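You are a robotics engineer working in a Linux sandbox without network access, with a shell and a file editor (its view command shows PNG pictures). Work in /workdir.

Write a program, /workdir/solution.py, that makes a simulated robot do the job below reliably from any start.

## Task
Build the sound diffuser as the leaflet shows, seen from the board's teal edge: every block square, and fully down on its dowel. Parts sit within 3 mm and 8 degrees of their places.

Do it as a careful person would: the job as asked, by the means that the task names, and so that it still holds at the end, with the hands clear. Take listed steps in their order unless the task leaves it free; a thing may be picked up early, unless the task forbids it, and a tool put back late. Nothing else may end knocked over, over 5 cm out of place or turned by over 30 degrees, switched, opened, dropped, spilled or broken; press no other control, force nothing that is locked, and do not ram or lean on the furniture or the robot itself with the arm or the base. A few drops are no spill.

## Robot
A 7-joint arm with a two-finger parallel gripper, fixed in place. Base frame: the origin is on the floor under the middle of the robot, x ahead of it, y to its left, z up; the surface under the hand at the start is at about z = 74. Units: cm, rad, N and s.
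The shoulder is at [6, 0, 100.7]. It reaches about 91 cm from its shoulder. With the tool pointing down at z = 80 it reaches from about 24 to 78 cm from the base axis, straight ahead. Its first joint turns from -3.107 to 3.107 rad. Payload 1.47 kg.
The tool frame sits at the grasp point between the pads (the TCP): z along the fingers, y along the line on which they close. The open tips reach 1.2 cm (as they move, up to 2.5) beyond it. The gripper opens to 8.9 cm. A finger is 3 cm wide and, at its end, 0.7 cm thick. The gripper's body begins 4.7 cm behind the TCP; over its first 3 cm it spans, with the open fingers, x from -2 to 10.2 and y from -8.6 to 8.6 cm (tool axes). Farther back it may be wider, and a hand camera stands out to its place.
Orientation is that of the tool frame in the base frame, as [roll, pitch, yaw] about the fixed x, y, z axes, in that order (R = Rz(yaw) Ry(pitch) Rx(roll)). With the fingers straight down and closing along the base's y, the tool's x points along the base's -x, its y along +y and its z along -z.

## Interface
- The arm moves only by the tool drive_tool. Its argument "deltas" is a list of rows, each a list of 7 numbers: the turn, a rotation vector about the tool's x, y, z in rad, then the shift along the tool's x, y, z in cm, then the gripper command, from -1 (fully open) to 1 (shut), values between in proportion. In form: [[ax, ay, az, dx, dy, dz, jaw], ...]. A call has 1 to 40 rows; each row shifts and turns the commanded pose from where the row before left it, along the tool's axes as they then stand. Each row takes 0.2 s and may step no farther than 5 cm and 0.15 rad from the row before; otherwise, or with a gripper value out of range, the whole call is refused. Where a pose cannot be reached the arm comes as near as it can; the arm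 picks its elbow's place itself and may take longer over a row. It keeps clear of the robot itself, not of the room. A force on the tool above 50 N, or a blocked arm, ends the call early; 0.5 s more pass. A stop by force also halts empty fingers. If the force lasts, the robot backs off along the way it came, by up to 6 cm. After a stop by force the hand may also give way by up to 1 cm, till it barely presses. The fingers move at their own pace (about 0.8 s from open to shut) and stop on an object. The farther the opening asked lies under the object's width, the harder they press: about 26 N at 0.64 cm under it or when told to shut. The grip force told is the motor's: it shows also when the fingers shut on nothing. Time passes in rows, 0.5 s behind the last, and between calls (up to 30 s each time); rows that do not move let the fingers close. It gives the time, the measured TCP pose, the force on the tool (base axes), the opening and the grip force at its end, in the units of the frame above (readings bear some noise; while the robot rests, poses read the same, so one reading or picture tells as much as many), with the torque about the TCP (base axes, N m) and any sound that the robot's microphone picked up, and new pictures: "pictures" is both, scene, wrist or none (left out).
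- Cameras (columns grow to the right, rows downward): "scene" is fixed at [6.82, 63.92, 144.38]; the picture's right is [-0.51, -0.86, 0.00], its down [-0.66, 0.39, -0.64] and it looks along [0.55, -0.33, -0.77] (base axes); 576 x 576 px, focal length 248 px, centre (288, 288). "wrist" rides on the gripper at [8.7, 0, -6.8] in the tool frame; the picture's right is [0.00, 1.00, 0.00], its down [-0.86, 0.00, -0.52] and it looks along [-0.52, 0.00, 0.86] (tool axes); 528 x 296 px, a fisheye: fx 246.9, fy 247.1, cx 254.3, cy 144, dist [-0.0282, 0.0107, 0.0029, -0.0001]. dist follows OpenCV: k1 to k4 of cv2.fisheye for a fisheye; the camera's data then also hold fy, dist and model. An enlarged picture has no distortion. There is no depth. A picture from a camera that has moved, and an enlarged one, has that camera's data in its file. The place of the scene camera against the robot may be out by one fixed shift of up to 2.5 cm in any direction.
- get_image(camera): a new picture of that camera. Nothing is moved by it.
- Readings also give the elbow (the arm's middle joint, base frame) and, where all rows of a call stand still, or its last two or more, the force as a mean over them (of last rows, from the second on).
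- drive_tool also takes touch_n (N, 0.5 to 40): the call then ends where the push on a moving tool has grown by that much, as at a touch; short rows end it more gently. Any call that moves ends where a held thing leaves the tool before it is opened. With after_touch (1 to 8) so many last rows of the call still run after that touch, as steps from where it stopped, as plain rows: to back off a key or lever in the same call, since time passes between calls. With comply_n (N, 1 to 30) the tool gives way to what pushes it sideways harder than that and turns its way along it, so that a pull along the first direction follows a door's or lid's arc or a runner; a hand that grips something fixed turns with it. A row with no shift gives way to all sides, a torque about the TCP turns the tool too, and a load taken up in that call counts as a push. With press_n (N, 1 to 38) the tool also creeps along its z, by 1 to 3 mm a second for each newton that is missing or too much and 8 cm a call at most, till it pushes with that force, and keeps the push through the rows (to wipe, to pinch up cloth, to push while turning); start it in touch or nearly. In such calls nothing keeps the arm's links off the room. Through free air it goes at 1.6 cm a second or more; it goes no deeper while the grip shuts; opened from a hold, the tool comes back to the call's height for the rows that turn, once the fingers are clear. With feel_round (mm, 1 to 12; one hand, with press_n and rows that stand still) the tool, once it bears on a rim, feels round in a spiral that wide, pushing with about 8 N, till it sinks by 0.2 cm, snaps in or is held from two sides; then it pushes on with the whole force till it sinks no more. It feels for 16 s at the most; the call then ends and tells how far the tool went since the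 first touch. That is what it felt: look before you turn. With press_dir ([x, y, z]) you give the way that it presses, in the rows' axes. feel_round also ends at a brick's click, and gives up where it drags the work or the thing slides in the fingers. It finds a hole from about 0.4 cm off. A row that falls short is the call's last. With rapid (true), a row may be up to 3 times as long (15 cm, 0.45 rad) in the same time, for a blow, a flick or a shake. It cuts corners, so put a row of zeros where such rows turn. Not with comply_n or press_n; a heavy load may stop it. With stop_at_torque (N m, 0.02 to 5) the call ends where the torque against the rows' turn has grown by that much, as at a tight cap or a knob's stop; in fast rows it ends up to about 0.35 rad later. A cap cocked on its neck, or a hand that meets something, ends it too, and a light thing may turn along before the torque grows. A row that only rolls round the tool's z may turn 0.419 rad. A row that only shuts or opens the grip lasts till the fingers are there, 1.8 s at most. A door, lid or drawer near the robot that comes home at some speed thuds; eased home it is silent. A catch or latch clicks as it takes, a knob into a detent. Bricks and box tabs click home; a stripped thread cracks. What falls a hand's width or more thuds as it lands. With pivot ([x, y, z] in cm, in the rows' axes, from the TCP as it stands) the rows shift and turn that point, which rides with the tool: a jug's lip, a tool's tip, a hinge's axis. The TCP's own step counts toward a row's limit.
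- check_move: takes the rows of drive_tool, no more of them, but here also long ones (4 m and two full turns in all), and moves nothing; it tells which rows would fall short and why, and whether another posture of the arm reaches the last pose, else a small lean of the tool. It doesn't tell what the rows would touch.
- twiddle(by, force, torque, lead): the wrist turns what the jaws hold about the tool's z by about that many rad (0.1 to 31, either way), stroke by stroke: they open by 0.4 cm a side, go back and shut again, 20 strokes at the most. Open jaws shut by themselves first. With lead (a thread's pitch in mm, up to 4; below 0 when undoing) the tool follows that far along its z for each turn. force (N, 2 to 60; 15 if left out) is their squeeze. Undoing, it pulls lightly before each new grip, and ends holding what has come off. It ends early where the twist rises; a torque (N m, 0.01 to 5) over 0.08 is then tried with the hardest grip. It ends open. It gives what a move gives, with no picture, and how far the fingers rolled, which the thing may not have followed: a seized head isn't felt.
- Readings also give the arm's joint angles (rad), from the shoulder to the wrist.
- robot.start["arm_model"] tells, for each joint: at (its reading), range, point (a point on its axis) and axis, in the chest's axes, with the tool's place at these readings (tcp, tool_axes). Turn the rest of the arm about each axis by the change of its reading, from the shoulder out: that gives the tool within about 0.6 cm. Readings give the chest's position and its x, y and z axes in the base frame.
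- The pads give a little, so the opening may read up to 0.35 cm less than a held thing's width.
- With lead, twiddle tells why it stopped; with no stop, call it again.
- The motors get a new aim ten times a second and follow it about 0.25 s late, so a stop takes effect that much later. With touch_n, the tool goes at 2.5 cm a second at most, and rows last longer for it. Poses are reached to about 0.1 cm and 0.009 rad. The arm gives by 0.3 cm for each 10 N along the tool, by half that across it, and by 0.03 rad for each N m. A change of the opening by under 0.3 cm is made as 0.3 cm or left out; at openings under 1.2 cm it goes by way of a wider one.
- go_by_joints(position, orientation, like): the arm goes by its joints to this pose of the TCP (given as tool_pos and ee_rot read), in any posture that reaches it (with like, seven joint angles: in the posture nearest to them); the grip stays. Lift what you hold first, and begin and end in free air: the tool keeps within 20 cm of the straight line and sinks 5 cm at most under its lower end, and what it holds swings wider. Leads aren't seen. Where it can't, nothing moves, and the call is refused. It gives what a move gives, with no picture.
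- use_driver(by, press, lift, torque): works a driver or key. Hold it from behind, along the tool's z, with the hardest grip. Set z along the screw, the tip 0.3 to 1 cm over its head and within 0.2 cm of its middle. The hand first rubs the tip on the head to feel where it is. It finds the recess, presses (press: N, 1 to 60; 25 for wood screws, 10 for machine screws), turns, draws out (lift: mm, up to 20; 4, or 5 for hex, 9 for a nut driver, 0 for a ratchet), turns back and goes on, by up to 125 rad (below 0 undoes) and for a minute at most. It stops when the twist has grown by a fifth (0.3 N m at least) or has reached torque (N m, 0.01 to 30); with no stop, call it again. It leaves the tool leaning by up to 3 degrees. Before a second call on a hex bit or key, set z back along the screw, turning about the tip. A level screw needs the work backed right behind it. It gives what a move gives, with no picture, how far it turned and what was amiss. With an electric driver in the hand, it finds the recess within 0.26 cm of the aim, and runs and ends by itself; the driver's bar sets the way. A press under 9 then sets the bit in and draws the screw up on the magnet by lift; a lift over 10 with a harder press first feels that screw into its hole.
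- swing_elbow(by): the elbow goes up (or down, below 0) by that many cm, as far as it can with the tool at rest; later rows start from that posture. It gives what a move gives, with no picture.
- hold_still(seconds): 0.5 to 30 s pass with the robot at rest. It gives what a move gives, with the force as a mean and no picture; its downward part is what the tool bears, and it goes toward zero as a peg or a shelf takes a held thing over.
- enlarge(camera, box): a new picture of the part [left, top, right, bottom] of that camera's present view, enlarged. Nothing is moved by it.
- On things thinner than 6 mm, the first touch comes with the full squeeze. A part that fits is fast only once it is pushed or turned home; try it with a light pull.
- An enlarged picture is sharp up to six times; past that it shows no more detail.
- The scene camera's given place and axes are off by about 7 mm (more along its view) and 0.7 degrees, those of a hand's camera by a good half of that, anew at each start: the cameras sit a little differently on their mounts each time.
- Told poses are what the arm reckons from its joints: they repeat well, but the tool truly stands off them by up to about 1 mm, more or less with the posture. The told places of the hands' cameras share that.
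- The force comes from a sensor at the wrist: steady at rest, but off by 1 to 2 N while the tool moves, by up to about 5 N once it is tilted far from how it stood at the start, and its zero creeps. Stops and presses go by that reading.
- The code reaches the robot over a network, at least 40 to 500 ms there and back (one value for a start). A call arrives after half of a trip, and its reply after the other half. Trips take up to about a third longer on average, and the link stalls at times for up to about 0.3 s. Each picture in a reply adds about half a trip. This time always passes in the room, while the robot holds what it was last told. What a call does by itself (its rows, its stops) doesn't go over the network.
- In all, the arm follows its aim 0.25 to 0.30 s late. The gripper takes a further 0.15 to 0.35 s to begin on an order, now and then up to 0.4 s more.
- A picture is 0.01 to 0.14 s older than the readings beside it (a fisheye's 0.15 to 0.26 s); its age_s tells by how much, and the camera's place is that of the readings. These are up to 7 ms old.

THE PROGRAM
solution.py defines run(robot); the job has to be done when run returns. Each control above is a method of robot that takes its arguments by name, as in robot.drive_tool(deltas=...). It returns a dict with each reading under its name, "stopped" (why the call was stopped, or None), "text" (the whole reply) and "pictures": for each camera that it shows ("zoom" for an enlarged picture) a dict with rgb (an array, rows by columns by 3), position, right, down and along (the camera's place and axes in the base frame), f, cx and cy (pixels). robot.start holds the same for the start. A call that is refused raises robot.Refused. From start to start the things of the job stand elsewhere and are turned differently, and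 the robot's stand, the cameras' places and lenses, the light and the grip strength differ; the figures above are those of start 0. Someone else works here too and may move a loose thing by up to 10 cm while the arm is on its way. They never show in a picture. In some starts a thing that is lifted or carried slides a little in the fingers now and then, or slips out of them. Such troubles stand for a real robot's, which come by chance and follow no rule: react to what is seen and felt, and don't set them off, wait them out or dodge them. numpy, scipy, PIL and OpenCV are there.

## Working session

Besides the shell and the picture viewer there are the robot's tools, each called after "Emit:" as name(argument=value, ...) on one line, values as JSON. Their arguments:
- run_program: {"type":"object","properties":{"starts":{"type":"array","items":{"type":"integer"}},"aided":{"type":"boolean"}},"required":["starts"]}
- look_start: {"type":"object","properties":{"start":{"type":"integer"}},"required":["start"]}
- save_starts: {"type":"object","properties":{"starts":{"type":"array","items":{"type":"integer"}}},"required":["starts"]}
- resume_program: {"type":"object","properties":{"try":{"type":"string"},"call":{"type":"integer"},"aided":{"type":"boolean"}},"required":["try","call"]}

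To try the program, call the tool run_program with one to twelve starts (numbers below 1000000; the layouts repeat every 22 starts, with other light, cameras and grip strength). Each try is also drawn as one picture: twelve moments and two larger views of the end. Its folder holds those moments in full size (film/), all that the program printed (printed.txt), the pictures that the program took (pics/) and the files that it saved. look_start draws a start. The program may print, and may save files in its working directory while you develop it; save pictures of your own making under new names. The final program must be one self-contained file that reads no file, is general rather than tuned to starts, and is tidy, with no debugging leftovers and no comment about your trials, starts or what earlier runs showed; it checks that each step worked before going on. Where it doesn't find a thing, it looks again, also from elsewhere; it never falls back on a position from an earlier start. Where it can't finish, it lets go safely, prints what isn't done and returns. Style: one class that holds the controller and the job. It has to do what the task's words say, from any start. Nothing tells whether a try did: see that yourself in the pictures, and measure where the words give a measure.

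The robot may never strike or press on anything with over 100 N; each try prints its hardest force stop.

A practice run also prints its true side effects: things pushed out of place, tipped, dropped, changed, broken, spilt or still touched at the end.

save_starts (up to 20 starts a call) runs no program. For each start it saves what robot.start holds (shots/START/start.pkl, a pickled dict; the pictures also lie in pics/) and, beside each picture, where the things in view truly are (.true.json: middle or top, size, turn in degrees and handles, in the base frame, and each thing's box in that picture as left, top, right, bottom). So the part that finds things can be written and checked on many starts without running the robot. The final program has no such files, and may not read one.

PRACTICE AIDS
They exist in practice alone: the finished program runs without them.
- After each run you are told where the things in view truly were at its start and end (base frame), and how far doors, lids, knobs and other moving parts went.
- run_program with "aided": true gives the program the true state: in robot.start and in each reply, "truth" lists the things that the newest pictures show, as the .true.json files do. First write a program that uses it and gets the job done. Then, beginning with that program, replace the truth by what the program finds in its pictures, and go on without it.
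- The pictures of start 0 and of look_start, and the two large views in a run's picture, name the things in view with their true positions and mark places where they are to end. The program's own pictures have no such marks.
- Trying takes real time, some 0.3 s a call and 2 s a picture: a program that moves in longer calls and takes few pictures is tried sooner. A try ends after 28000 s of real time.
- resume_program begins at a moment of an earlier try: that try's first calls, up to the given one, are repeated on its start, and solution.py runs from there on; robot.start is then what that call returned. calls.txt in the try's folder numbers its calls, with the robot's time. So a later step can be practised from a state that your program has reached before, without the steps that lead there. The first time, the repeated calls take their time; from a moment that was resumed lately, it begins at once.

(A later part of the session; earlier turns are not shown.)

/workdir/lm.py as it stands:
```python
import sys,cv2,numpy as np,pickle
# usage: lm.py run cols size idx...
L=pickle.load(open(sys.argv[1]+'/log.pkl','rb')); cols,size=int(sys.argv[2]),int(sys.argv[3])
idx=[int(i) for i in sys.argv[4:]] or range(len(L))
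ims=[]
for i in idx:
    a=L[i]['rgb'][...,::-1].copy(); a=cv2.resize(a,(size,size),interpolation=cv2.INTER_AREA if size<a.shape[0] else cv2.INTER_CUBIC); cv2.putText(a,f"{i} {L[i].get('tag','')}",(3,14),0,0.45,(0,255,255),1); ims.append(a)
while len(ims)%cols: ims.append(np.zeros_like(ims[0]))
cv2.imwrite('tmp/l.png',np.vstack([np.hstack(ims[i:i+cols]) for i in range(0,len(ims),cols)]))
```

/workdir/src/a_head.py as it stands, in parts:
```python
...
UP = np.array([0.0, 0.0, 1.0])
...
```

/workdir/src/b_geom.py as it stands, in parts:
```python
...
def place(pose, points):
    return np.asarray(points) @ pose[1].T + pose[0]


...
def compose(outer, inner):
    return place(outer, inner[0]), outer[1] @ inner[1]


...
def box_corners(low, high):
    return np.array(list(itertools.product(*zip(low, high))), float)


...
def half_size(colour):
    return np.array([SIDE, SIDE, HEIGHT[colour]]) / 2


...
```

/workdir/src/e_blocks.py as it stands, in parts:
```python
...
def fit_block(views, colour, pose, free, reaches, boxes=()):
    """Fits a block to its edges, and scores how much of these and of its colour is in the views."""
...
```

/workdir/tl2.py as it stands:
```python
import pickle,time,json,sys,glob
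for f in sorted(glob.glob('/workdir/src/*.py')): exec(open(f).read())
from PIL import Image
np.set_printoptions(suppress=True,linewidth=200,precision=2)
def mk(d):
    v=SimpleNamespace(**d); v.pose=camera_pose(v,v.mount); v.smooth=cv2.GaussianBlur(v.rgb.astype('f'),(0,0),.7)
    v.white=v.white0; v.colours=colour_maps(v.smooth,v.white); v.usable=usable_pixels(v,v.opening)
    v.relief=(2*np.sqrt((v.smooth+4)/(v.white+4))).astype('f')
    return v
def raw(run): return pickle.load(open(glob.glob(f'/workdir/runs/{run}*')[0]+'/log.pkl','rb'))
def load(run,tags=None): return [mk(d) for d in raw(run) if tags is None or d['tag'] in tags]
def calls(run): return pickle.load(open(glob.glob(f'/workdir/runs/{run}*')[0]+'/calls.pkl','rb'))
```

```bash
cd /workdir && cat > tr.sh <<'E'
#!/bin/bash
# unusual lines of a trace
python3 - "$@" <<'P'
import sys,glob,re
for run in sys.argv[1:]:
  for d in sorted(glob.glob(f'/workdir/runs/{run}*')):
    print('==',d.split('/')[-1])
    for l in open(d+'/trace.txt'):
        w=l.split()
        if len(w)<3: continue
        nums=[float(x) for x in re.findall(r'-?\d+\.\d*(?:e-?\d+)?',l)]
        if w[2]=='pick' and 3.9<nums[-1]<4.1: continue
        if w[2]=='choose' and 'z[0. 0. 1.]' in re.sub(r' +',' ',l.replace('-0.',' 0.')).replace('[ ','[') and 'flat' in l: continue
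        if w[2]=='free_spot' and 'z[0. 0. 1.]' in re.sub(r' +',' ',l.replace('-0.',' 0.')).replace('[ ','['): continue
        if w[2]=='measure_load' and w[3]=='True' and abs(nums[0])<.9 and abs(nums[2]-.37)<.25 and abs(nums[3])<2: continue
        if w[2]=='follow_board' and max(abs(nums[0]),abs(nums[1]))<1.6: continue
        if w[2]=='stop' and "'touch_n': 10" in l and 'touch' in l[40:] and (abs(nums[2])<.2 or .8<nums[2]<1.25): continue
        if w[2]=='stop' and 'press_n' in l and 'feel' not in l and abs(nums[2])<.15: continue
        if w[2]=='stop' and "'touch_n': 5" in l and 'None' not in l and abs(nums[2]+1.5)<.2: continue
        if w[2]=='inspect' and w[3]=='True' and max(map(abs,nums[:2]))<1.8 and abs(nums[2])<2.8 and abs(nums[3])<3 and nums[4]>.6: continue
        if w[2]=='insert' and w[3]=='True': continue
        if w[2]=='unfold' and int(w[0])<3: continue
        if w[2]=='survey' and w[3:]==['17','[]','[]']: continue
        if w[2] in('read_leaflet','park','measure_board','carry'): continue
        print(re.sub(r'\s+',' ',l).replace('[ ','[').replace(' ]',']')[:170])
P
E
./tr.sh 013_start0 | head -20; ./tr.sh 013_start19 | head -90
```

```text
== 013_start0
79 t132 short [0.06 0.04 0.59] [63.15 0.86 78.42 -0.08 -0.] [1.131, 0.796, -0.365, 1.477, 0.323, 0.93, -0.103] 
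82 t138 short [-0.21 -0.19 -0.77] [62.86 0.86 88.88 -0.08 0.] [1.136, 0.642, -0.384, 1.414, 0.25, 1.133, -0.059] 
90 t150 approach False blue [34.7 31.8 75.3] z[-0. -0. -1.] sc0.93 flat 
97 t164 approach False blue [64. 44.4 75.3] z[-0. -0. -1.] sc0.82 flat 
98 t167 choose 2 blue [34.7 31.8 75.3] z[-0. -0. -1.] sc0.93 flat [44.89 0.84 77.36 0.11 -0.52] o6.2 c30 1s 
101 t172 approach False blue [34.8 31.8 75.3] z[-0. -0. 1.] sc0.93 flat 
108 t184 approach False blue [34.7 31.8 75.3] z[-0. -0. -1.] sc0.93 flat 
109 t186 choose 2 blue [34.7 31.8 75.3] z[-0. -0. -1.] sc0.93 flat [44.88 0.84 77.36 0.11 -0.52] o6.2 c30 1s 
112 t191 approach False blue [34.8 31.8 75.3] z[-0. -0. 1.] sc0.93 flat 
119 t203 approach False blue [34.7 31.8 75.3] z[-0. -0. -1.] sc0.93 flat 
120 t205 choose 2 blue [34.7 31.8 75.3] z[-0. -0. -1.] sc0.93 flat [44.86 0.84 77.36 0.12 -0.52] o6.2 c30 1s 
123 t210 approach False blue [34.8 31.8 75.3] z[-0. -0. 1.] sc0.93 flat 
130 t222 approach False blue [34.7 31.8 75.3] z[-0. -0. -1.] sc0.93 flat 
131 t224 choose 2 blue [34.7 31.8 75.3] z[-0. -0. -1.] sc0.93 flat [44.89 0.84 77.36 0.12 -0.52] o6.2 c30 1s 
134 t228 approach False blue [34.8 31.8 75.3] z[-0. -0. 1.] sc0.93 flat 
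141 t241 approach False blue [34.7 31.8 75.3] z[-0. -0. -1.] sc0.93 flat 
142 t243 choose 2 blue [34.7 31.8 75.3] z[-0. -0. -1.] sc0.93 flat [44.89 0.84 77.36 0.11 -0.52] o6.2 c30 1s 
145 t248 approach False blue [34.8 31.8 75.3] z[-0. -0. 1.] sc0.93 flat 
152 t260 approach False blue [34.7 31.8 75.3] z[-0. -0. -1.] sc0.93 flat 
== 013_start19
72 t116 LOST [47.49 47.78 89.68] [-4.13 6.32 14.25] ['drive', 'drive', 'move', 'carry', 'carry', 'set_on'] 
110 t175 find_stray blue blue [46.9 42.1 76.8] z[-0. -0.01 1.] sc0.97 free 18s 
110 t175 choose 0 blue [46.9 42.1 76.8] z[-0. -0.01 1.] sc0.97 free [58.8 0.81 78.47 1.39 0.] o5.2 c4 0s 
133 t218 short [-0.09 -0.16 -0.77] [63.63 0.85 88.89 -0.07 -0.01] [0.215, 0.916, 1.035, 1.318, -0.77, 1.33, 0.456] 
156 t256 short [-0.15 -0.19 -0.7] [59.24 0.65 88.96 0.13 -0.01] [-0.14, 0.792, 1.089, 1.573, -0.73, 1.237, 0.302] 
168 t279 LOST [36.9 44.7 83.34] [-9.41 -3.42 7.87] ['drive', 'drive', 'move', 'carry', 'carry', 'set_on'] 
206 t344 find_stray blue blue [26. 51.5 75.3] z[0. 0. 1.] sc0.99 flat 23s 
237 t398 stop {'press_n': 10} foot [4.16 -2.12 0.93] F [-4.4, -3.0, 9.9] [-0.14, 0.15, -0.01] [] 
239 t402 stop {'press_n': 10, 'feel_round': 3} foot [4.11 -2.18 -0.14] F [0.1, 0.0, 0.5] [0.0, 0.03, -0.01] ['stopped in row 5: it sank and bears again, or is held from t
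240 t404 stop {'press_n': 12, 'comply_n': 2} foot [4.13 -2.14 -0.16] F [-0.9, 0.2, 9.7] [-0.06, -0.04, 0.0] [] 
242 t408 short [-0.23 -0.09 -0.6] [54.72 0.72 89.09 0.06 0.02] [1.676, 0.628, -1.147, 1.831, 0.649, 1.094, -0.49] 
247 t413 approach False blue [25.9 51.5 75.3] z[-0. -0. -1.] sc0.99 flat 
248 t414 choose 3 blue [25.9 51.5 75.3] z[-0. -0. -1.] sc0.99 flat [54.81 1.2 77.27 -0.29 0.3] o6.2 c37 1s 
263 t441 short [3.4 -2.36 0.06] [49.84 0.96 108.06 0. 0.7] [3.046, 0.658, -2.236, 2.33, 0.96, 0.691, -0.675] 
266 t443 short [27.22 -9.06 0.06] [49.87 0.96 108.06 0. 0.7] [3.046, 0.658, -2.236, 2.328, 0.96, 0.689, -0.675] 
269 t445 short [33.71 -0.77 4.06] [49.86 0.96 108.06 0. 0.7] [3.046, 0.658, -2.236, 2.328, 0.96, 0.689, -0.675] 
272 t447 short [9.27 3.58 4.06] [49.86 0.96 108.06 0. 0.7] [3.046, 0.658, -2.236, 2.328, 0.96, 0.689, -0.675] 
281 t464 short [19.04 -11.31 4.54] [42.72 0.79 96.39 0. 0.67] [3.061, 0.726, -2.206, 2.691, 1.272, 0.503, -0.909] 
292 t481 find_stray blue blue [20.1 52.5 75.3] z[0. 0. 1.] sc0.97 flat 20s 
307 t508 approach False blue [20.1 52.5 75.3] z[-0. -0. -1.] sc0.97 flat 
308 t509 choose 3 blue [20.1 52.5 75.3] z[-0. -0. -1.] sc0.97 flat [53.98 1.31 77.27 -0.39 0.3] o6.2 c38 1s 
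316 t524 free_spot blue [10.5 56.2 75.3] z[0. 0. -1.] sc0.00 flat 1s 
320 t530 measure_load True [-0.38 -0. 0.84] -17.2 
323 t535 stop {'touch_n': 5} foot [-36.25 -13.93 0.95] F [-0.4, -0.2, 0.5] [-0.01, -0.03, -0.03] ['stopped in row 7: touch; the commanded pose now lies on the '] 
325 t539 choose 2 blue [10.5 56.2 75.3] z[0. 0. -1.] sc0.00 flat [57.73 1.49 77.36 0. -0.52] o6.2 c27 0s 
333 t554 free_spot blue [12.4 65.4 76.] z[0.63 0.78 -0.] sc0.00 flat 4s 
336 t565 LOST [11.12 63.72 80.87] [-41.08 -8.23 5.4] ['rest', 'drive', 'drive', 'move', 'carry', 'carry'] 
374 t630 find_stray blue blue [12.1 65.6 76.] z[0.74 0.67 0.] sc0.97 flat 22s 
386 t653 choose 2 blue [12.1 65.6 76.] z[0.74 0.67 0.] sc0.97 flat [65.76 1.48 77.59 -0.74 0.15] o6.2 c24 1s 
389 t660 approach False blue [12. 65.6 76.] z[0.74 0.68 0.] sc0.97 flat 
390 t661 choose 2 blue [12. 65.6 76.] z[0.74 0.68 0.] sc0.97 flat [65.77 1.48 77.59 -0.74 0.15] o6.2 c24 1s 
398 t675 free_spot blue [10.3 56. 76.] z[-0.5 0.87 -0.] sc0.00 flat 3s 
402 t684 measure_load True [-0.1 0. 0.49] 81.4 
405 t690 stop {'touch_n': 5} foot [-34.98 -14.54 0.43] F [0.0, 0.3, -0.3] [-0.01, 0.02, -0.02] ['stopped in row 8: touch; the commanded pose now lies on the '] 
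407 t694 choose 1 blue [10.3 56. 76.] z[-0.5 0.87 -0.] sc0.00 flat [57.86 1.51 77.82 0.58 -0.52] o6.2 c16 1s 
420 t718 measure_load True [-0.83 0. 1.32] 60.2 
427 t736 unfold None 
448 t778 stop {'press_n': 10} foot [0.01 -6.2 1.01] F [-3.8, -3.3, 10.1] [-0.19, 0.17, -0.01] [] 
450 t782 stop {'press_n': 10, 'feel_round': 3} foot [-0. -6.28 -0.04] F [0.2, 0.2, 0.2] [-0.04, 0.05, -0.01] ['stopped in row 5: it sank and bears again, or is held from 
453 t788 short [-0.11 -0.04 -0.57] [50.43 0.79 89.12 -0.01 0.02] [1.143, 0.201, -0.367, 2.042, 0.091, 0.899, -0.051] 
476 t823 stop {'press_n': 10} foot [4.16 6.24 0.91] F [-3.5, -3.1, 10.4] [-0.19, 0.28, -0.02] [] 
478 t827 stop {'press_n': 10, 'feel_round': 3} foot [4.18 6.27 -0.08] F [0.4, 0.1, 0.5] [0.02, 0.07, -0.02] ['stopped in row 5: it sank and bears again, or is held from t
481 t832 short [-0.1 -0.08 -0.74] [62.97 0.73 88.97 0.06 0.04] [0.969, 0.607, -0.323, 1.461, 0.208, 1.073, -0.18] 
506 t874 stop {'press_n': 10} foot [-8.36 2.12 0.93] F [-2.8, -4.0, 9.7] [-0.24, 0.25, -0.01] [] 
508 t878 stop {'press_n': 10, 'feel_round': 3} foot [-8.35 2.18 -0.1] F [-0.1, 0.0, 0.1] [-0.07, 0.0, -0.02] ['stopped in row 5: it sank and bears again, or is held from 
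511 t884 short [-0.1 -0.1 -0.78] [59.28 0.93 88.96 -0.15 0.03] [1.143, 0.469, -0.255, 1.663, 0.136, 0.993, 0.063] 
519 t894 approach False red [36.2 30.8 76.5] z[-0. -0. -1.] sc0.95 flat 
542 t936 short [-0.18 -0.16 -0.75] [54.5 0.79 88.91 -0.01 -0.] [1.014, 0.335, -0.251, 1.85, 0.108, 0.969, -0.066] 
556 t961 measure_load True [-1.43 0. 0.74] 34.4 
584 t1016 stop {'press_n': 10} foot [-4.13 -6.22 0.97] F [-3.2, -3.4, 9.4] [-0.19, 0.23, -0.02] [] 
586 t1020 stop {'press_n': 10, 'feel_round': 3} foot [-4.16 -6.11 -0.04] F [0.2, -0.1, 0.1] [0.01, 0.05, -0.01] ['stopped in row 5: it sank and bears again, or is held fr
589 t1026 short [-0.09 -0.13 -0.6] [50.58 0.87 89.11 -0.1 0.04] [1.126, 0.187, -0.26, 2.058, 0.056, 0.871, 0.058] 
591 t1027 choose 2 red [36.2 30.8 76.5] z[-0. -0. -1.] sc0.95 flat [41.4 0.81 78.57 -0.34 1.05] o6.2 c28 1s 
594 t1032 approach False red [36.2 30.8 76.5] z[-0. -0. 1.] sc0.95 flat 
597 t1038 unfold None 
603 t1047 approach False red [36.2 30.8 76.5] z[-0. -0. -1.] sc0.95 flat 
604 t1049 choose 2 red [36.2 30.8 76.5] z[-0. -0. -1.] sc0.95 flat [41.41 0.81 78.57 -0.34 1.05] o6.2 c28 1s 
607 t1054 approach False red [36.2 30.8 76.5] z[-0. -0. 1.] sc0.95 flat 
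610 t1060 unfold None 
616 t1069 approach False red [36.2 30.8 76.5] z[-0. -0. -1.] sc0.95 flat 
617 t1071 choose 2 red [36.2 30.8 76.5] z[-0. -0. -1.] sc0.95 flat [41.39 0.81 78.57 -0.34 1.05] o6.2 c28 1s 
620 t1076 approach False red [36.2 30.8 76.5] z[-0. -0. 1.] sc0.95 flat 
623 t1082 unfold None 
629 t1091 approach False red [36.1 30.8 76.5] z[-0. -0. -1.] sc0.95 flat 
630 t1092 choose 2 red [36.1 30.8 76.5] z[-0. -0. -1.] sc0.95 flat [41.36 0.81 78.57 -0.34 1.05] o6.2 c28 1s 
633 t1098 approach False red [36.2 30.8 76.5] z[-0. -0. 1.] sc0.95 flat 
636 t1104 unfold None 
642 t1112 approach False red [36.2 30.8 76.5] z[-0. -0. -1.] sc0.95 flat 
643 t1114 choose 2 red [36.2 30.8 76.5] z[-0. -0. -1.] sc0.95 flat [41.36 0.81 78.57 -0.34 1.05] o6.2 c28 1s 
646 t1120 approach False red [36.2 30.8 76.5] z[-0. -0. 1.] sc0.95 flat 
649 t1125 unfold None 
655 t1134 approach False red [36.1 30.8 76.5] z[-0. -0. -1.] sc0.95 flat 
656 t1136 choose 2 red [36.1 30.8 76.5] z[-0. -0. -1.] sc0.95 flat [41.35 0.81 78.57 -0.34 1.05] o6.2 c28 1s 
659 t1141 approach False red [36.2 30.8 76.5] z[-0. -0. 1.] sc0.95 flat 
662 t1147 unfold None 
668 t1156 approach False red [36.1 30.8 76.5] z[-0. -0. -1.] sc0.95 flat 
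669 t1158 choose 2 red [36.1 30.8 76.5] z[-0. -0. -1.] sc0.95 flat [41.35 0.81 78.57 -0.34 1.05] o6.2 c28 1s 
672 t1163 approach False red [36.2 30.8 76.5] z[-0. -0. 1.] sc0.95 flat 
675 t1169 unfold None 
681 t1178 approach False red [36.2 30.8 76.5] z[-0. -0. -1.] sc0.95 flat 
682 t1180 choose 2 red [36.2 30.8 76.5] z[-0. -0. -1.] sc0.95 flat [41.4 0.81 78.57 -0.34 1.05] o6.2 c28 1s 
685 t1185 approach False red [36.2 30.8 76.5] z[-0. -0. 1.] sc0.95 flat 
688 t1191 unfold None 
694 t1200 approach False red [36.2 30.8 76.5] z[-0. -0. -1.] sc0.95 flat 
695 t1202 choose 2 red [36.2 30.8 76.5] z[-0. -0. -1.] sc0.95 flat [41.4 0.81 78.57 -0.34 1.05] o6.2 c28 1s 
698 t1207 approach False red [36.2 30.8 76.5] z[-0. -0. 1.] sc0.95 flat 
701 t1212 unfold None 
707 t1221 approach False red [36.2 30.8 76.5] z[-0. -0. -1.] sc0.95 flat 
708 t1223 choose 2 red [36.2 30.8 76.5] z[-0. -0. -1.] sc0.95 flat [41.39 0.81 78.57 -0.35 1.05] o6.2 c28 1s Exception ignored on flushing sys.stdout:
BrokenPipeError: [Errno 32] Broken pipe
```

```bash
cd /workdir && cat > t_s.py <<'E'
from tl2 import *
import sys
C=calls(sys.argv[1])
for c in C[int(sys.argv[2])-1:int(sys.argv[3])]:
    if 'time' in c: print(c['n'],c['call'][:5],[b for b in c['by'] if b not in('drive','f','move')][:2],{k:v for k,v in c['args'].items() if k!='seconds'},'t',c['time'],c['tool_pos'],np.round(c['ee_rot'],3),'w',c['width'],'F',c['contact_force'],np.round(c['joint angles'],1) if len(sys.argv)>4 else '')
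E
python3 t_s.py 013_start19 225 242; python3 - <<'E'
import pickle
L=pickle.load(open('/workdir/runs/013_start0/log.pkl','rb'))
print([(i,v['tag'][:4],v['n']) for i,v in enumerate(L)][19:36], L[25]['rgb'].shape)
L=pickle.load(open('/workdir/runs/013_start19/log.pkl','rb'))
print([(i,v['tag'][:4],v['n']) for i,v in enumerate(L) if v['tag'] in('approach','set_on','park') and 220<v['n']<600])
E
```

```text
225 drive ['approach', 'pick'] {'deltas': (5, -0.3932584269662922), 'touch_n': 5} t 379.4 [41.75, 22.88, 76.97] [-3.14  0.    1.35] w 6.17 F [0.6, -0.1, 0.5] 
226 drive ['set_fingers', 'pick'] {'deltas': (3, 1.0)} t 381.3 [41.74, 22.88, 76.98] [-3.14  0.    1.35] w 4.0 F [0.4, 0.0, 0.7] 
227 drive ['carry', 'carry'] {'deltas': (6, 1.0)} t 383.1 [41.79, 22.76, 83.29] [-3.14  0.    1.35] w 4.0 F [0.3, 0.0, 0.0] 
228 drive ['carry', 'carry'] {'deltas': (12, 1.0)} t 386.1 [47.34, 36.03, 83.23] [-3.14  0.    0.78] w 4.0 F [0.2, -0.1, -0.1] 
229 hold_ ['rest', 'look'] {} t 387.3 [47.35, 36.04, 83.24] [-3.14  0.    0.78] w 4.0 F [0.3, 0.0, 0.0] 
231 drive ['set_on', 'work_toward'] {'deltas': (3, 1.0)} t 388.7 [47.56, 36.21, 83.25] [3.14 0.01 0.78] w 4.0 F [0.2, 0.1, -0.1] 
232 hold_ ['rest', 'line_up'] {} t 389.9 [47.56, 36.2, 83.25] [3.14 0.01 0.78] w 4.0 F [0.5, 0.0, 0.2] 
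233 drive ['lower', 'insert'] {'deltas': (10, 1.0), 'touch_n': 5} t 392.5 [47.58, 36.14, 80.18] [3.14 0.01 0.78] w 4.0 F [0.3, 0.3, 0.1] 
234 hold_ ['rest', 'line_up'] {} t 393.6 [47.58, 36.15, 80.19] [3.14 0.01 0.78] w 4.0 F [0.4, 0.2, 0.0] 
235 drive ['lower', 'insert'] {'deltas': (14, 1.0), 'touch_n': 10} t 395.7 [47.55, 36.1, 79.43] [3.14 0.01 0.78] w 4.0 F [-0.3, 0.0, 0.7] 
236 hold_ ['rest', 'lower'] {} t 396.9 [47.54, 36.15, 79.47] [3.14 0.01 0.78] w 4.0 F [-0.3, -1.2, 1.0] 
237 drive ['insert', 'set_on'] {'deltas': (5, 1.0), 'press_n': 10} t 398.5 [47.54, 36.15, 79.46] [3.14 0.01 0.78] w 4.0 F [-4.4, -3.0, 9.9] 
238 drive ['insert', 'set_on'] {'deltas': (5, 1.0), 'press_n': 10, 'feel_round': 3} t 401.0 [47.37, 36.05, 78.4] [ 3.14 -0.02  0.78] w 4.0 F [0.4, -0.6, 0.9] 
239 hold_ ['rest', 'insert'] {} t 402.2 [47.4, 36.08, 78.4] [ 3.14 -0.02  0.78] w 4.0 F [0.1, 0.0, 0.5] 
240 drive ['insert', 'set_on'] {'deltas': (4, 1.0), 'press_n': 12, 'comply_n': 2} t 403.6 [47.43, 36.09, 78.38] [ 3.14 -0.02  0.78] w 4.0 F [-0.9, 0.2, 9.7] 
241 drive ['set_fingers', 'let_go'] {'deltas': (3, -0.1685393258426966)} t 405.4 [47.44, 36.08, 78.38] [ 3.14 -0.02  0.78] w 5.21 F [0.2, -0.1, 0.3] 
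242 drive ['rise', 'let_go'] {'deltas': (8, -0.1685393258426966)} t 407.6 [47.18, 36.02, 89.09] [ 3.14 -0.02  0.78] w 5.21 F [-0.4, -0.1, 0.4] 
[(19, 'surv', 62), (20, 'appr', 65), (21, 'appr', 68), (22, 'set_', 74), (23, 'set_', 84), (24, 'appr', 87), (25, 'appr', 90), (26, 'appr', 94), (27, 'appr', 97), (28, 'appr', 101), (29, 'appr', 105), (30, 'appr', 108), (31, 'appr', 112), (32, 'appr', 116), (33, 'appr', 119), (34, 'appr', 123), (35, 'appr', 127)] (528, 528, 3)
[(60, 'appr', 221), (61, 'appr', 224), (62, 'set_', 230), (63, 'set_', 244), (64, 'appr', 247), (65, 'appr', 251), (66, 'appr', 254), (83, 'appr', 307), (84, 'appr', 311), (85, 'appr', 314), (86, 'park', 320), (87, 'appr', 328), (88, 'appr', 331), (105, 'appr', 389), (106, 'appr', 393), (107, 'appr', 396), (108, 'park', 402), (109, 'appr', 410), (110, 'appr', 413), (111, 'park', 420), (112, 'appr', 430), (113, 'appr', 433), (114, 'set_', 439), (115, 'set_', 455), (116, 'appr', 458), (117, 'appr', 461), (118, 'set_', 467), (119, 'set_', 483), (120, 'appr', 486), (121, 'appr', 489), (122, 'set_', 495), (123, 'set_', 513), (124, 'appr', 516), (125, 'appr', 519), (126, 'appr', 523), (127, 'appr', 526), (128, 'set_', 532), (129, 'set_', 544), (130, 'appr', 547), (131, 'appr', 550), (132, 'park', 556), (133, 'appr', 564), (134, 'appr', 567), (135, 'set_', 573), (136, 'set_', 591), (137, 'appr', 594)]
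```

```bash
cd /workdir && python3 lm.py runs/013_start19 4 330 64 83 105 110 125 62 118 122
```

```text
(no output)
```

View /workdir/tmp/l.png

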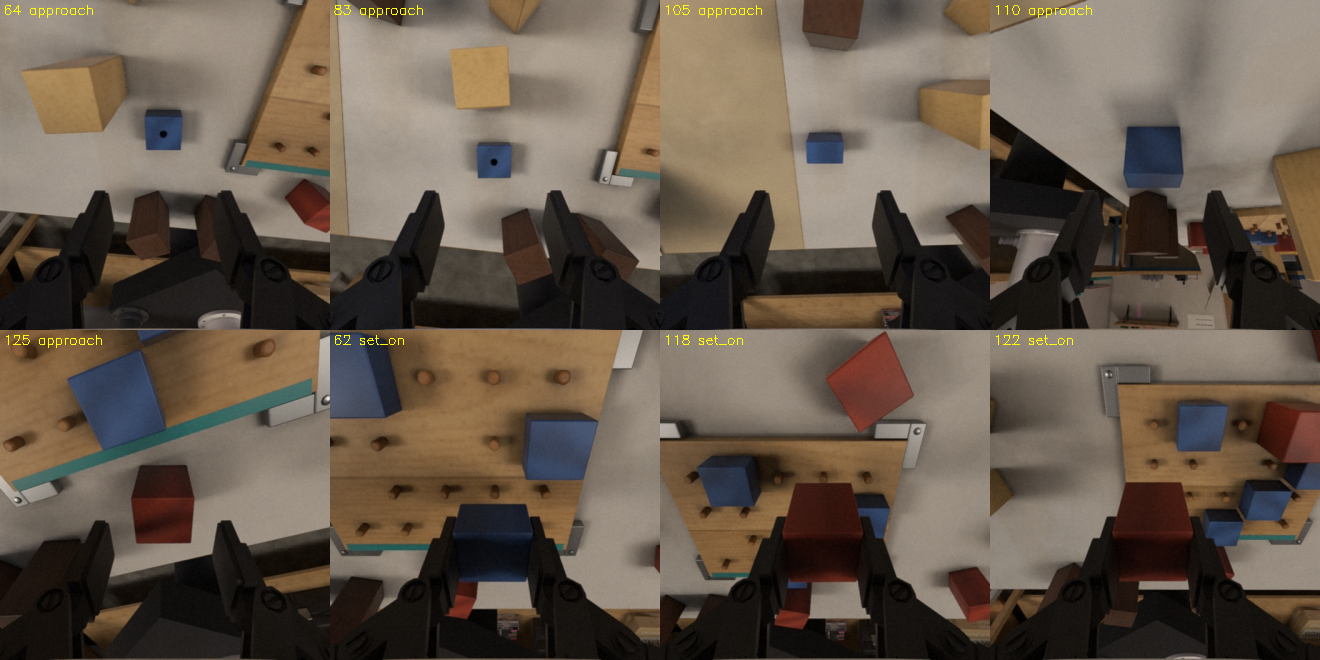

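```bash
cd /workdir && grep -E "measure_load|follow_board|touch_n': 10|inspect|measure_board|carry" runs/013_start19/trace.txt | cut -c1-130 | sed 's/  */ /g' | head -64; grep -E "measure_load|touch_n': 10|measure_board" runs/010_start19/trace.txt | cut -c1-130| sed 's/  */ /g'
```

```text
31 t48 measure_board True [ 0.86 -0.66 -1.42 0.04 -0.02 0.02] [45.9 40.34 75.46] [ -0.24 -0.03 -45.08]
72 t116 LOST [47.49 47.78 89.68] [-4.13 6.32 14.25] ['drive', 'drive', 'move', 'carry', 'carry', 'set_on']
120 t199 carry 5.0
122 t200 measure_load True [-0.66 -0. 0.43] -0.3
122 t200 follow_board [-0.36 -0.67] -0.08
130 t212 stop {'touch_n': 10} foot [-4.13 6.31 0.01] F [-0.1, -0.2, 0.1] [0.03, -0.01, -0.01] ['stopped in row 13: touch; the co
135 t220 follow_board [0.07 0.47] -0.05
135 t220 inspect True (1, 3) [ 0.11 0.09 -0.42] 0.2 1.00 1.00
145 t240 carry 5.0
147 t241 measure_load True [-0.12 0. 0.45] 0.0
147 t241 follow_board [ 0.22 -0.21] -0.13
153 t251 stop {'touch_n': 10} foot [ 8.27 2.14 -0.01] F [-0.3, 0.0, 0.3] [-0.02, -0.04, -0.01] ['stopped in row 14: touch; the co
158 t258 follow_board [-0.08 1.14] 0.17
158 t258 inspect True (4, 2) [ 0.1 0.17 -0.28] 0.2 0.95 0.95
168 t279 LOST [36.9 44.7 83.34] [-9.41 -3.42 7.87] ['drive', 'drive', 'move', 'carry', 'carry', 'set_on']
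218 t365 inspect True (1, 3) [ 0.17 -0.07 0.64] 0.6 0.99 0.99
218 t365 inspect True (4, 2) [0.13 0.48 0.41] 0.5 0.99 0.99
228 t386 carry 6.3
230 t387 measure_load True [-0.19 0. 0.52] -0.0
230 t387 follow_board [-0.09 0.2 ] 0.06
236 t397 stop {'touch_n': 10} foot [ 4.16 -2.12 0.94] F [-0.3, -1.2, 1.0] [-0.05, 0.04, 0.0] ['stopped in row 7: touch; the comma
244 t409 follow_board [-0.02 -0.12] 0.03
244 t409 inspect True (3, 1) [ 0.02 -0.28 -0.92] 0.4 0.94 0.94
304 t502 inspect True (1, 3) [ 0.14 -0.1 0.58] 0.5 0.99 0.99
304 t502 inspect True (4, 2) [-0.04 0.3 0.35] 0.8 0.98 0.98
304 t502 inspect True (3, 1) [-0.14 0.43 0.47] 0.5 0.97 0.97
318 t529 carry 2.2
320 t530 measure_load True [-0.38 -0. 0.84] -17.2
336 t565 LOST [11.12 63.72 80.87] [-41.08 -8.23 5.4 ] ['rest', 'drive', 'drive', 'move', 'carry', 'carry']
386 t653 inspect True (1, 3) [-0.04 -0.15 0.78] 0.5 0.98 0.98
386 t653 inspect True (4, 2) [0.08 0.16 0.26] 0.5 0.99 0.99
386 t653 inspect True (3, 1) [-0.17 0.3 0.55] 0.2 0.97 0.97
400 t683 carry 2.1
402 t684 measure_load True [-0.1 0. 0.49] 81.4
418 t717 carry 13.7
420 t718 measure_load True [-0.83 0. 1.32] 60.2
437 t760 carry 12.8
439 t761 measure_load True [-0.08 0. 0.43] 0.0
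439 t761 follow_board [ 0.25 -0.08] -0.03
447 t777 stop {'touch_n': 10} foot [ 0. -6.19 1.03] F [-0.1, 0.1, 0.2] [-0.07, 0.03, -0.01] ['stopped in row 7: touch; the comm
455 t789 follow_board [-0.18 -0.16] 0.09
455 t789 inspect True (2, 0) [ 0.22 -0.05 -0.14] 0.6 0.94 0.94
465 t808 carry 6.4
467 t809 measure_load True [-0.13 -0. 0.48] -0.0
467 t809 follow_board [-0.31 -0.11] 0.14
475 t822 stop {'touch_n': 10} foot [4.14 6.26 0.95] F [-0.2, 0.1, -0.2] [-0.03, 0.0, -0.01] ['stopped in row 9: touch; the command
483 t833 follow_board [-0.04 -0.06] -0.07
483 t833 inspect True (3, 3) [ 0.4 -0.56 -0.54] 0.1 0.90 0.90
493 t856 carry 9.3
495 t857 measure_load True [-0.07 -0. 0.5 ] -0.0
495 t857 follow_board [ 0.37 -0.3 ] -0.09
505 t873 stop {'touch_n': 10} foot [-8.35 2.12 0.97] F [0.2, -0.2, -0.3] [0.04, 0.05, -0.01] ['stopped in row 8: touch; the comm
513 t885 follow_board [-0.07 0.2 ] -0.06
513 t885 inspect True (0, 2) [ 0.12 -0.52 -0.73] 0.1 0.88 0.88
530 t917 carry 9.2
532 t918 measure_load True [-0.01 -0. 0.45] -0.0
532 t918 follow_board [-0.32 0.38] -0.04
538 t930 stop {'touch_n': 10} foot [-0.01 -2.08 0.93] F [-0.6, 0.0, -1.0] [-0.04, 0.09, -0.01] ['stopped in row 8: touch; the com
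544 t938 follow_board [-0.13 -0.04] 0.04
544 t938 inspect True (2, 1) [ 0.32 -0.15 -0.06] 0.2 0.88 0.88
554 t960 carry 9.8
556 t961 measure_load True [-1.43 0. 0.74] 34.4
571 t996 carry 12.7
573 t997 measure_load True [-0.06 0. 0.37] 0.0
31 t43 measure_board True [ 0.43 -1.04 -1.18 0.03 -0. 0.04] [45.91 40.34 75.44] [ -0.15 -0.02 -45.13]
71 t101 measure_load True [-0.05 -0. 0.53] 0.0
76 t112 stop {'touch_n': 10} foot [-4.17 6.26 0.9 ] F [-0.1, -0.2, -0.3] [0.03, -0.01, -0.01] stopped in row 8: touch; the comma
91 t152 measure_load True [-0.07 0. 0.37] 0.0
100 t167 stop {'touch_n': 10} foot [8.25 2.12 0.05] F [0.2, -0.7, 0.4] [0.09, -0.01, -0.02] stopped in row 11: touch; the commande
114 t193 measure_load True [0.02 0. 0.34] -0.0
126 t212 stop {'touch_n': 10} foot [ 4.16 -2.07 0.09] F [-0.2, -0.4, 1.4] [0.08, -0.01, 0.0] stopped in row 12: touch; the comman
140 t233 measure_load True [-0.02 0. 0.45] 0.0
145 t244 stop {'touch_n': 10} foot [ 0.04 -6.2 0.97] F [0.2, -0.2, -0.1] [0.04, 0.02, -0.01] stopped in row 8: touch; the comman
```

```bash
cd /workdir && python3 t_s.py 013_start19 242 263 q | cut -c1-190; python3 - <<'E'
from tl2 import *
C=calls('013_start19')
for n in (240,263,266): print(n,C[n-1]['text'].split('\n')[-2:])
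E
```

```text
242 drive ['rise', 'let_go'] {'deltas': (8, -0.1685393258426966)} t 407.6 [47.18, 36.02, 89.09] [ 3.14 -0.02  0.78] w 5.21 F [-0.4, -0.1, 0.4] [ 1.7  0.6 -1.1  1.8  0.6  1.1 -0.5]
243 hold_ ['rest', 'look'] {} t 408.8 [47.19, 36.02, 89.08] [ 3.14 -0.02  0.78] w 5.21 F [-0.1, 0.0, 0.7] [ 1.7  0.6 -1.1  1.8  0.6  1.1 -0.5]
245 drive ['travel', 'approach'] {'deltas': (11, -0.3932584269662922)} t 411.9 [26.02, 51.51, 89.64] [-3.14  0.    0.93] w 6.19 F [0.4, 0.0, 0.3] [ 2.1  0.6 -1.1  1.8  0.6  1.1 -0.1]
246 hold_ ['rest', 'look'] {} t 413.1 [26.04, 51.5, 89.64] [-3.14  0.    0.93] w 6.19 F [0.2, -0.1, 0.3] [ 2.1  0.6 -1.1  1.8  0.6  1.1 -0.1]
248 drive ['rise', 'pick'] {'deltas': (3, -0.3932584269662922)} t 414.5 [26.04, 51.5, 89.64] [-3.14  0.    0.93] w 6.19 F [0.2, 0.1, 0.5] [ 2.1  0.6 -1.1  1.8  0.6  1.1 -0.1]
249 drive ['travel', 'approach'] {'deltas': (5, -0.3932584269662922)} t 416.9 [25.64, 51.1, 90.04] [-3.14 -0.29  0.92] w 6.19 F [0.3, 0.3, 0.6] [ 2.4  0.4 -1.2  2.1  0.5  0.6 -0. ]
250 hold_ ['rest', 'look'] {} t 418.0 [25.64, 51.11, 90.05] [-3.14 -0.29  0.92] w 6.19 F [0.4, 0.3, 0.4] [ 2.4  0.4 -1.2  2.1  0.5  0.6 -0. ]
252 drive ['approach', 'pick'] {'deltas': (8, -0.3932584269662922), 'touch_n': 5} t 423.3 [25.82, 51.17, 80.21] [-3.14 -0.31  0.92] w 6.19 F [0.1, 0.0, 0.5] [ 2.1  0.6 -0.8  2.2  0.8  0.4 -0
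253 hold_ ['rest', 'look'] {} t 424.4 [25.82, 51.18, 80.23] [-3.14 -0.31  0.92] w 6.19 F [0.1, 0.0, 0.5] [ 2.1  0.6 -0.8  2.2  0.8  0.4 -0.2]
255 drive ['rise', 'review'] {'deltas': (7, -0.3932584269662922)} t 426.6 [25.82, 51.2, 89.95] [-3.14 -0.31  0.92] w 6.19 F [-0.1, 0.2, 0.5] [ 2.3  0.4 -1.2  2.1  0.5  0.6 -0. ]
256 drive ['set_fingers', 'survey'] {'deltas': (3, -1.0)} t 428.4 [25.82, 51.21, 89.95] [-3.14 -0.31  0.92] w 8.88 F [-0.1, 0.4, 0.4] [ 2.3  0.4 -1.2  2.1  0.5  0.6 -0. ]
257 drive ['travel', 'look_from'] {'deltas': (23, -1.0)} t 433.6 [55.96, 2.34, 108.23] [ 3.14 -0.7   0.04] w 8.88 F [0.4, 0.3, 0.4] [ 2.5  0.5 -2.5  2.4  0.6  0.5 -0.4]
258 hold_ ['rest', 'look'] {} t 434.8 [55.96, 2.36, 108.24] [ 3.14 -0.7   0.04] w 8.88 F [0.2, 0.5, 0.4] [ 2.5  0.5 -2.5  2.4  0.6  0.5 -0.4]
260 drive ['travel', 'look_from'] {'deltas': (10, -1.0)} t 437.6 [48.7, 25.93, 107.94] [ 3.13 -0.7   0.55] w 8.88 F [0.3, -0.2, 0.7] [ 2.8  0.6 -2.3  2.3  0.8  0.6 -0.6]
261 hold_ ['rest', 'look'] {} t 438.8 [48.72, 25.91, 107.94] [ 3.13 -0.7   0.55] w 8.88 F [0.2, 0.0, 0.6] [ 2.8  0.6 -2.3  2.3  0.8  0.6 -0.6]
263 drive ['travel', 'look_from'] {'deltas': (10, -1.0)} t 440.9 [34.49, 40.89, 108.06] [-3.13 -0.7   0.96] w 8.88 F [-0.2, -0.2, 0.5] [ 3.   0.7 -2.2  2.3  1.   0.7 -0.7]
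240 ['chest position: [-0.02, -0.01, 100.69]', 'chest axes: [[1.0, 0.0, 0.0002], [0.0, 1.0, 0.0001], [-0.0002, -0.0001, 1.0]]']
263 ['chest position: [-0.01, -0.0, 100.69]', 'chest axes: [[1.0, 0.0001, -0.0001], [-0.0001, 1.0, 0.0], [0.0001, 0.0, 1.0]]']
266 ['chest position: [-0.01, -0.0, 100.69]', 'chest axes: [[1.0, 0.0, 0.0], [0.0, 1.0, 0.0], [0.0, 0.0, 1.0]]']
```

```bash
cd /workdir && cat > t_l2.py <<'E'
from tl2 import *
for run in ('009','010_start0','010_start6','010_start14','010_start19','013_start19'):
    A=[];B=[]
    for v in load(run,('set_on',)):
        if not v.load: continue
        x,y,z=v.hand[1].T; free=np.array([[*x,0,0,0],[*z,0,0,0],[0,0,0,*y]]); c=v.load.colour; h=half_size(c)
        before=compose(v.hand,v.load.pose)
        f=fit_block([v],c,before,free,(.6,.3,.15)); g=fit_block([v],c,before,free[:1],(.3,.15))
        d=lambda p:(place(p,-h*UP)-place(before,-h*UP))@v.hand[1]*10
        A.append([d(g.pose)[0],d(f.pose)[0],d(f.pose)[2],np.linalg.norm(place(f.pose,box_corners(-h,h))-place(before,box_corners(-h,h)),axis=1).max()*10,f.score,g.score])
    A=np.array(A); print(run,len(A),'mean',A.mean(0),'sd',A.std(0)[:3],'max',A[:,3].max().round(1),'min',A[:,4:].min(0))
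E
python3 t_l2.py
```

```text
009 17 mean [-0.42 -0.04 -0.34  1.25  0.96  0.96] sd [0.23 0.45 0.53] max 2.0 min [0.88 0.88]
010_start0 4 mean [ 0.23 -0.69  1.29  2.23  0.96  0.9 ] sd [0.54 0.65 1.46] max 4.4 min [0.92 0.65]
010_start6 17 mean [ 0.07 -0.42  0.43  0.98  0.94  0.95] sd [0.27 0.34 0.41] max 2.0 min [0.85 0.89]
010_start14 17 mean [-0.21  0.04 -0.22  0.97  0.94  0.94] sd [0.22 0.37 0.4 ] max 1.6 min [0.87 0.86]
010_start19 4 mean [-0.14 -0.2  -0.02  1.12  0.96  0.95] sd [0.61 0.56 0.67] max 1.4 min [0.93 0.91]
013_start19 8 mean [-0.26 -0.77  0.65  1.58  0.92  0.92] sd [0.42 0.67 0.44] max 2.4 min [0.85 0.81]
```

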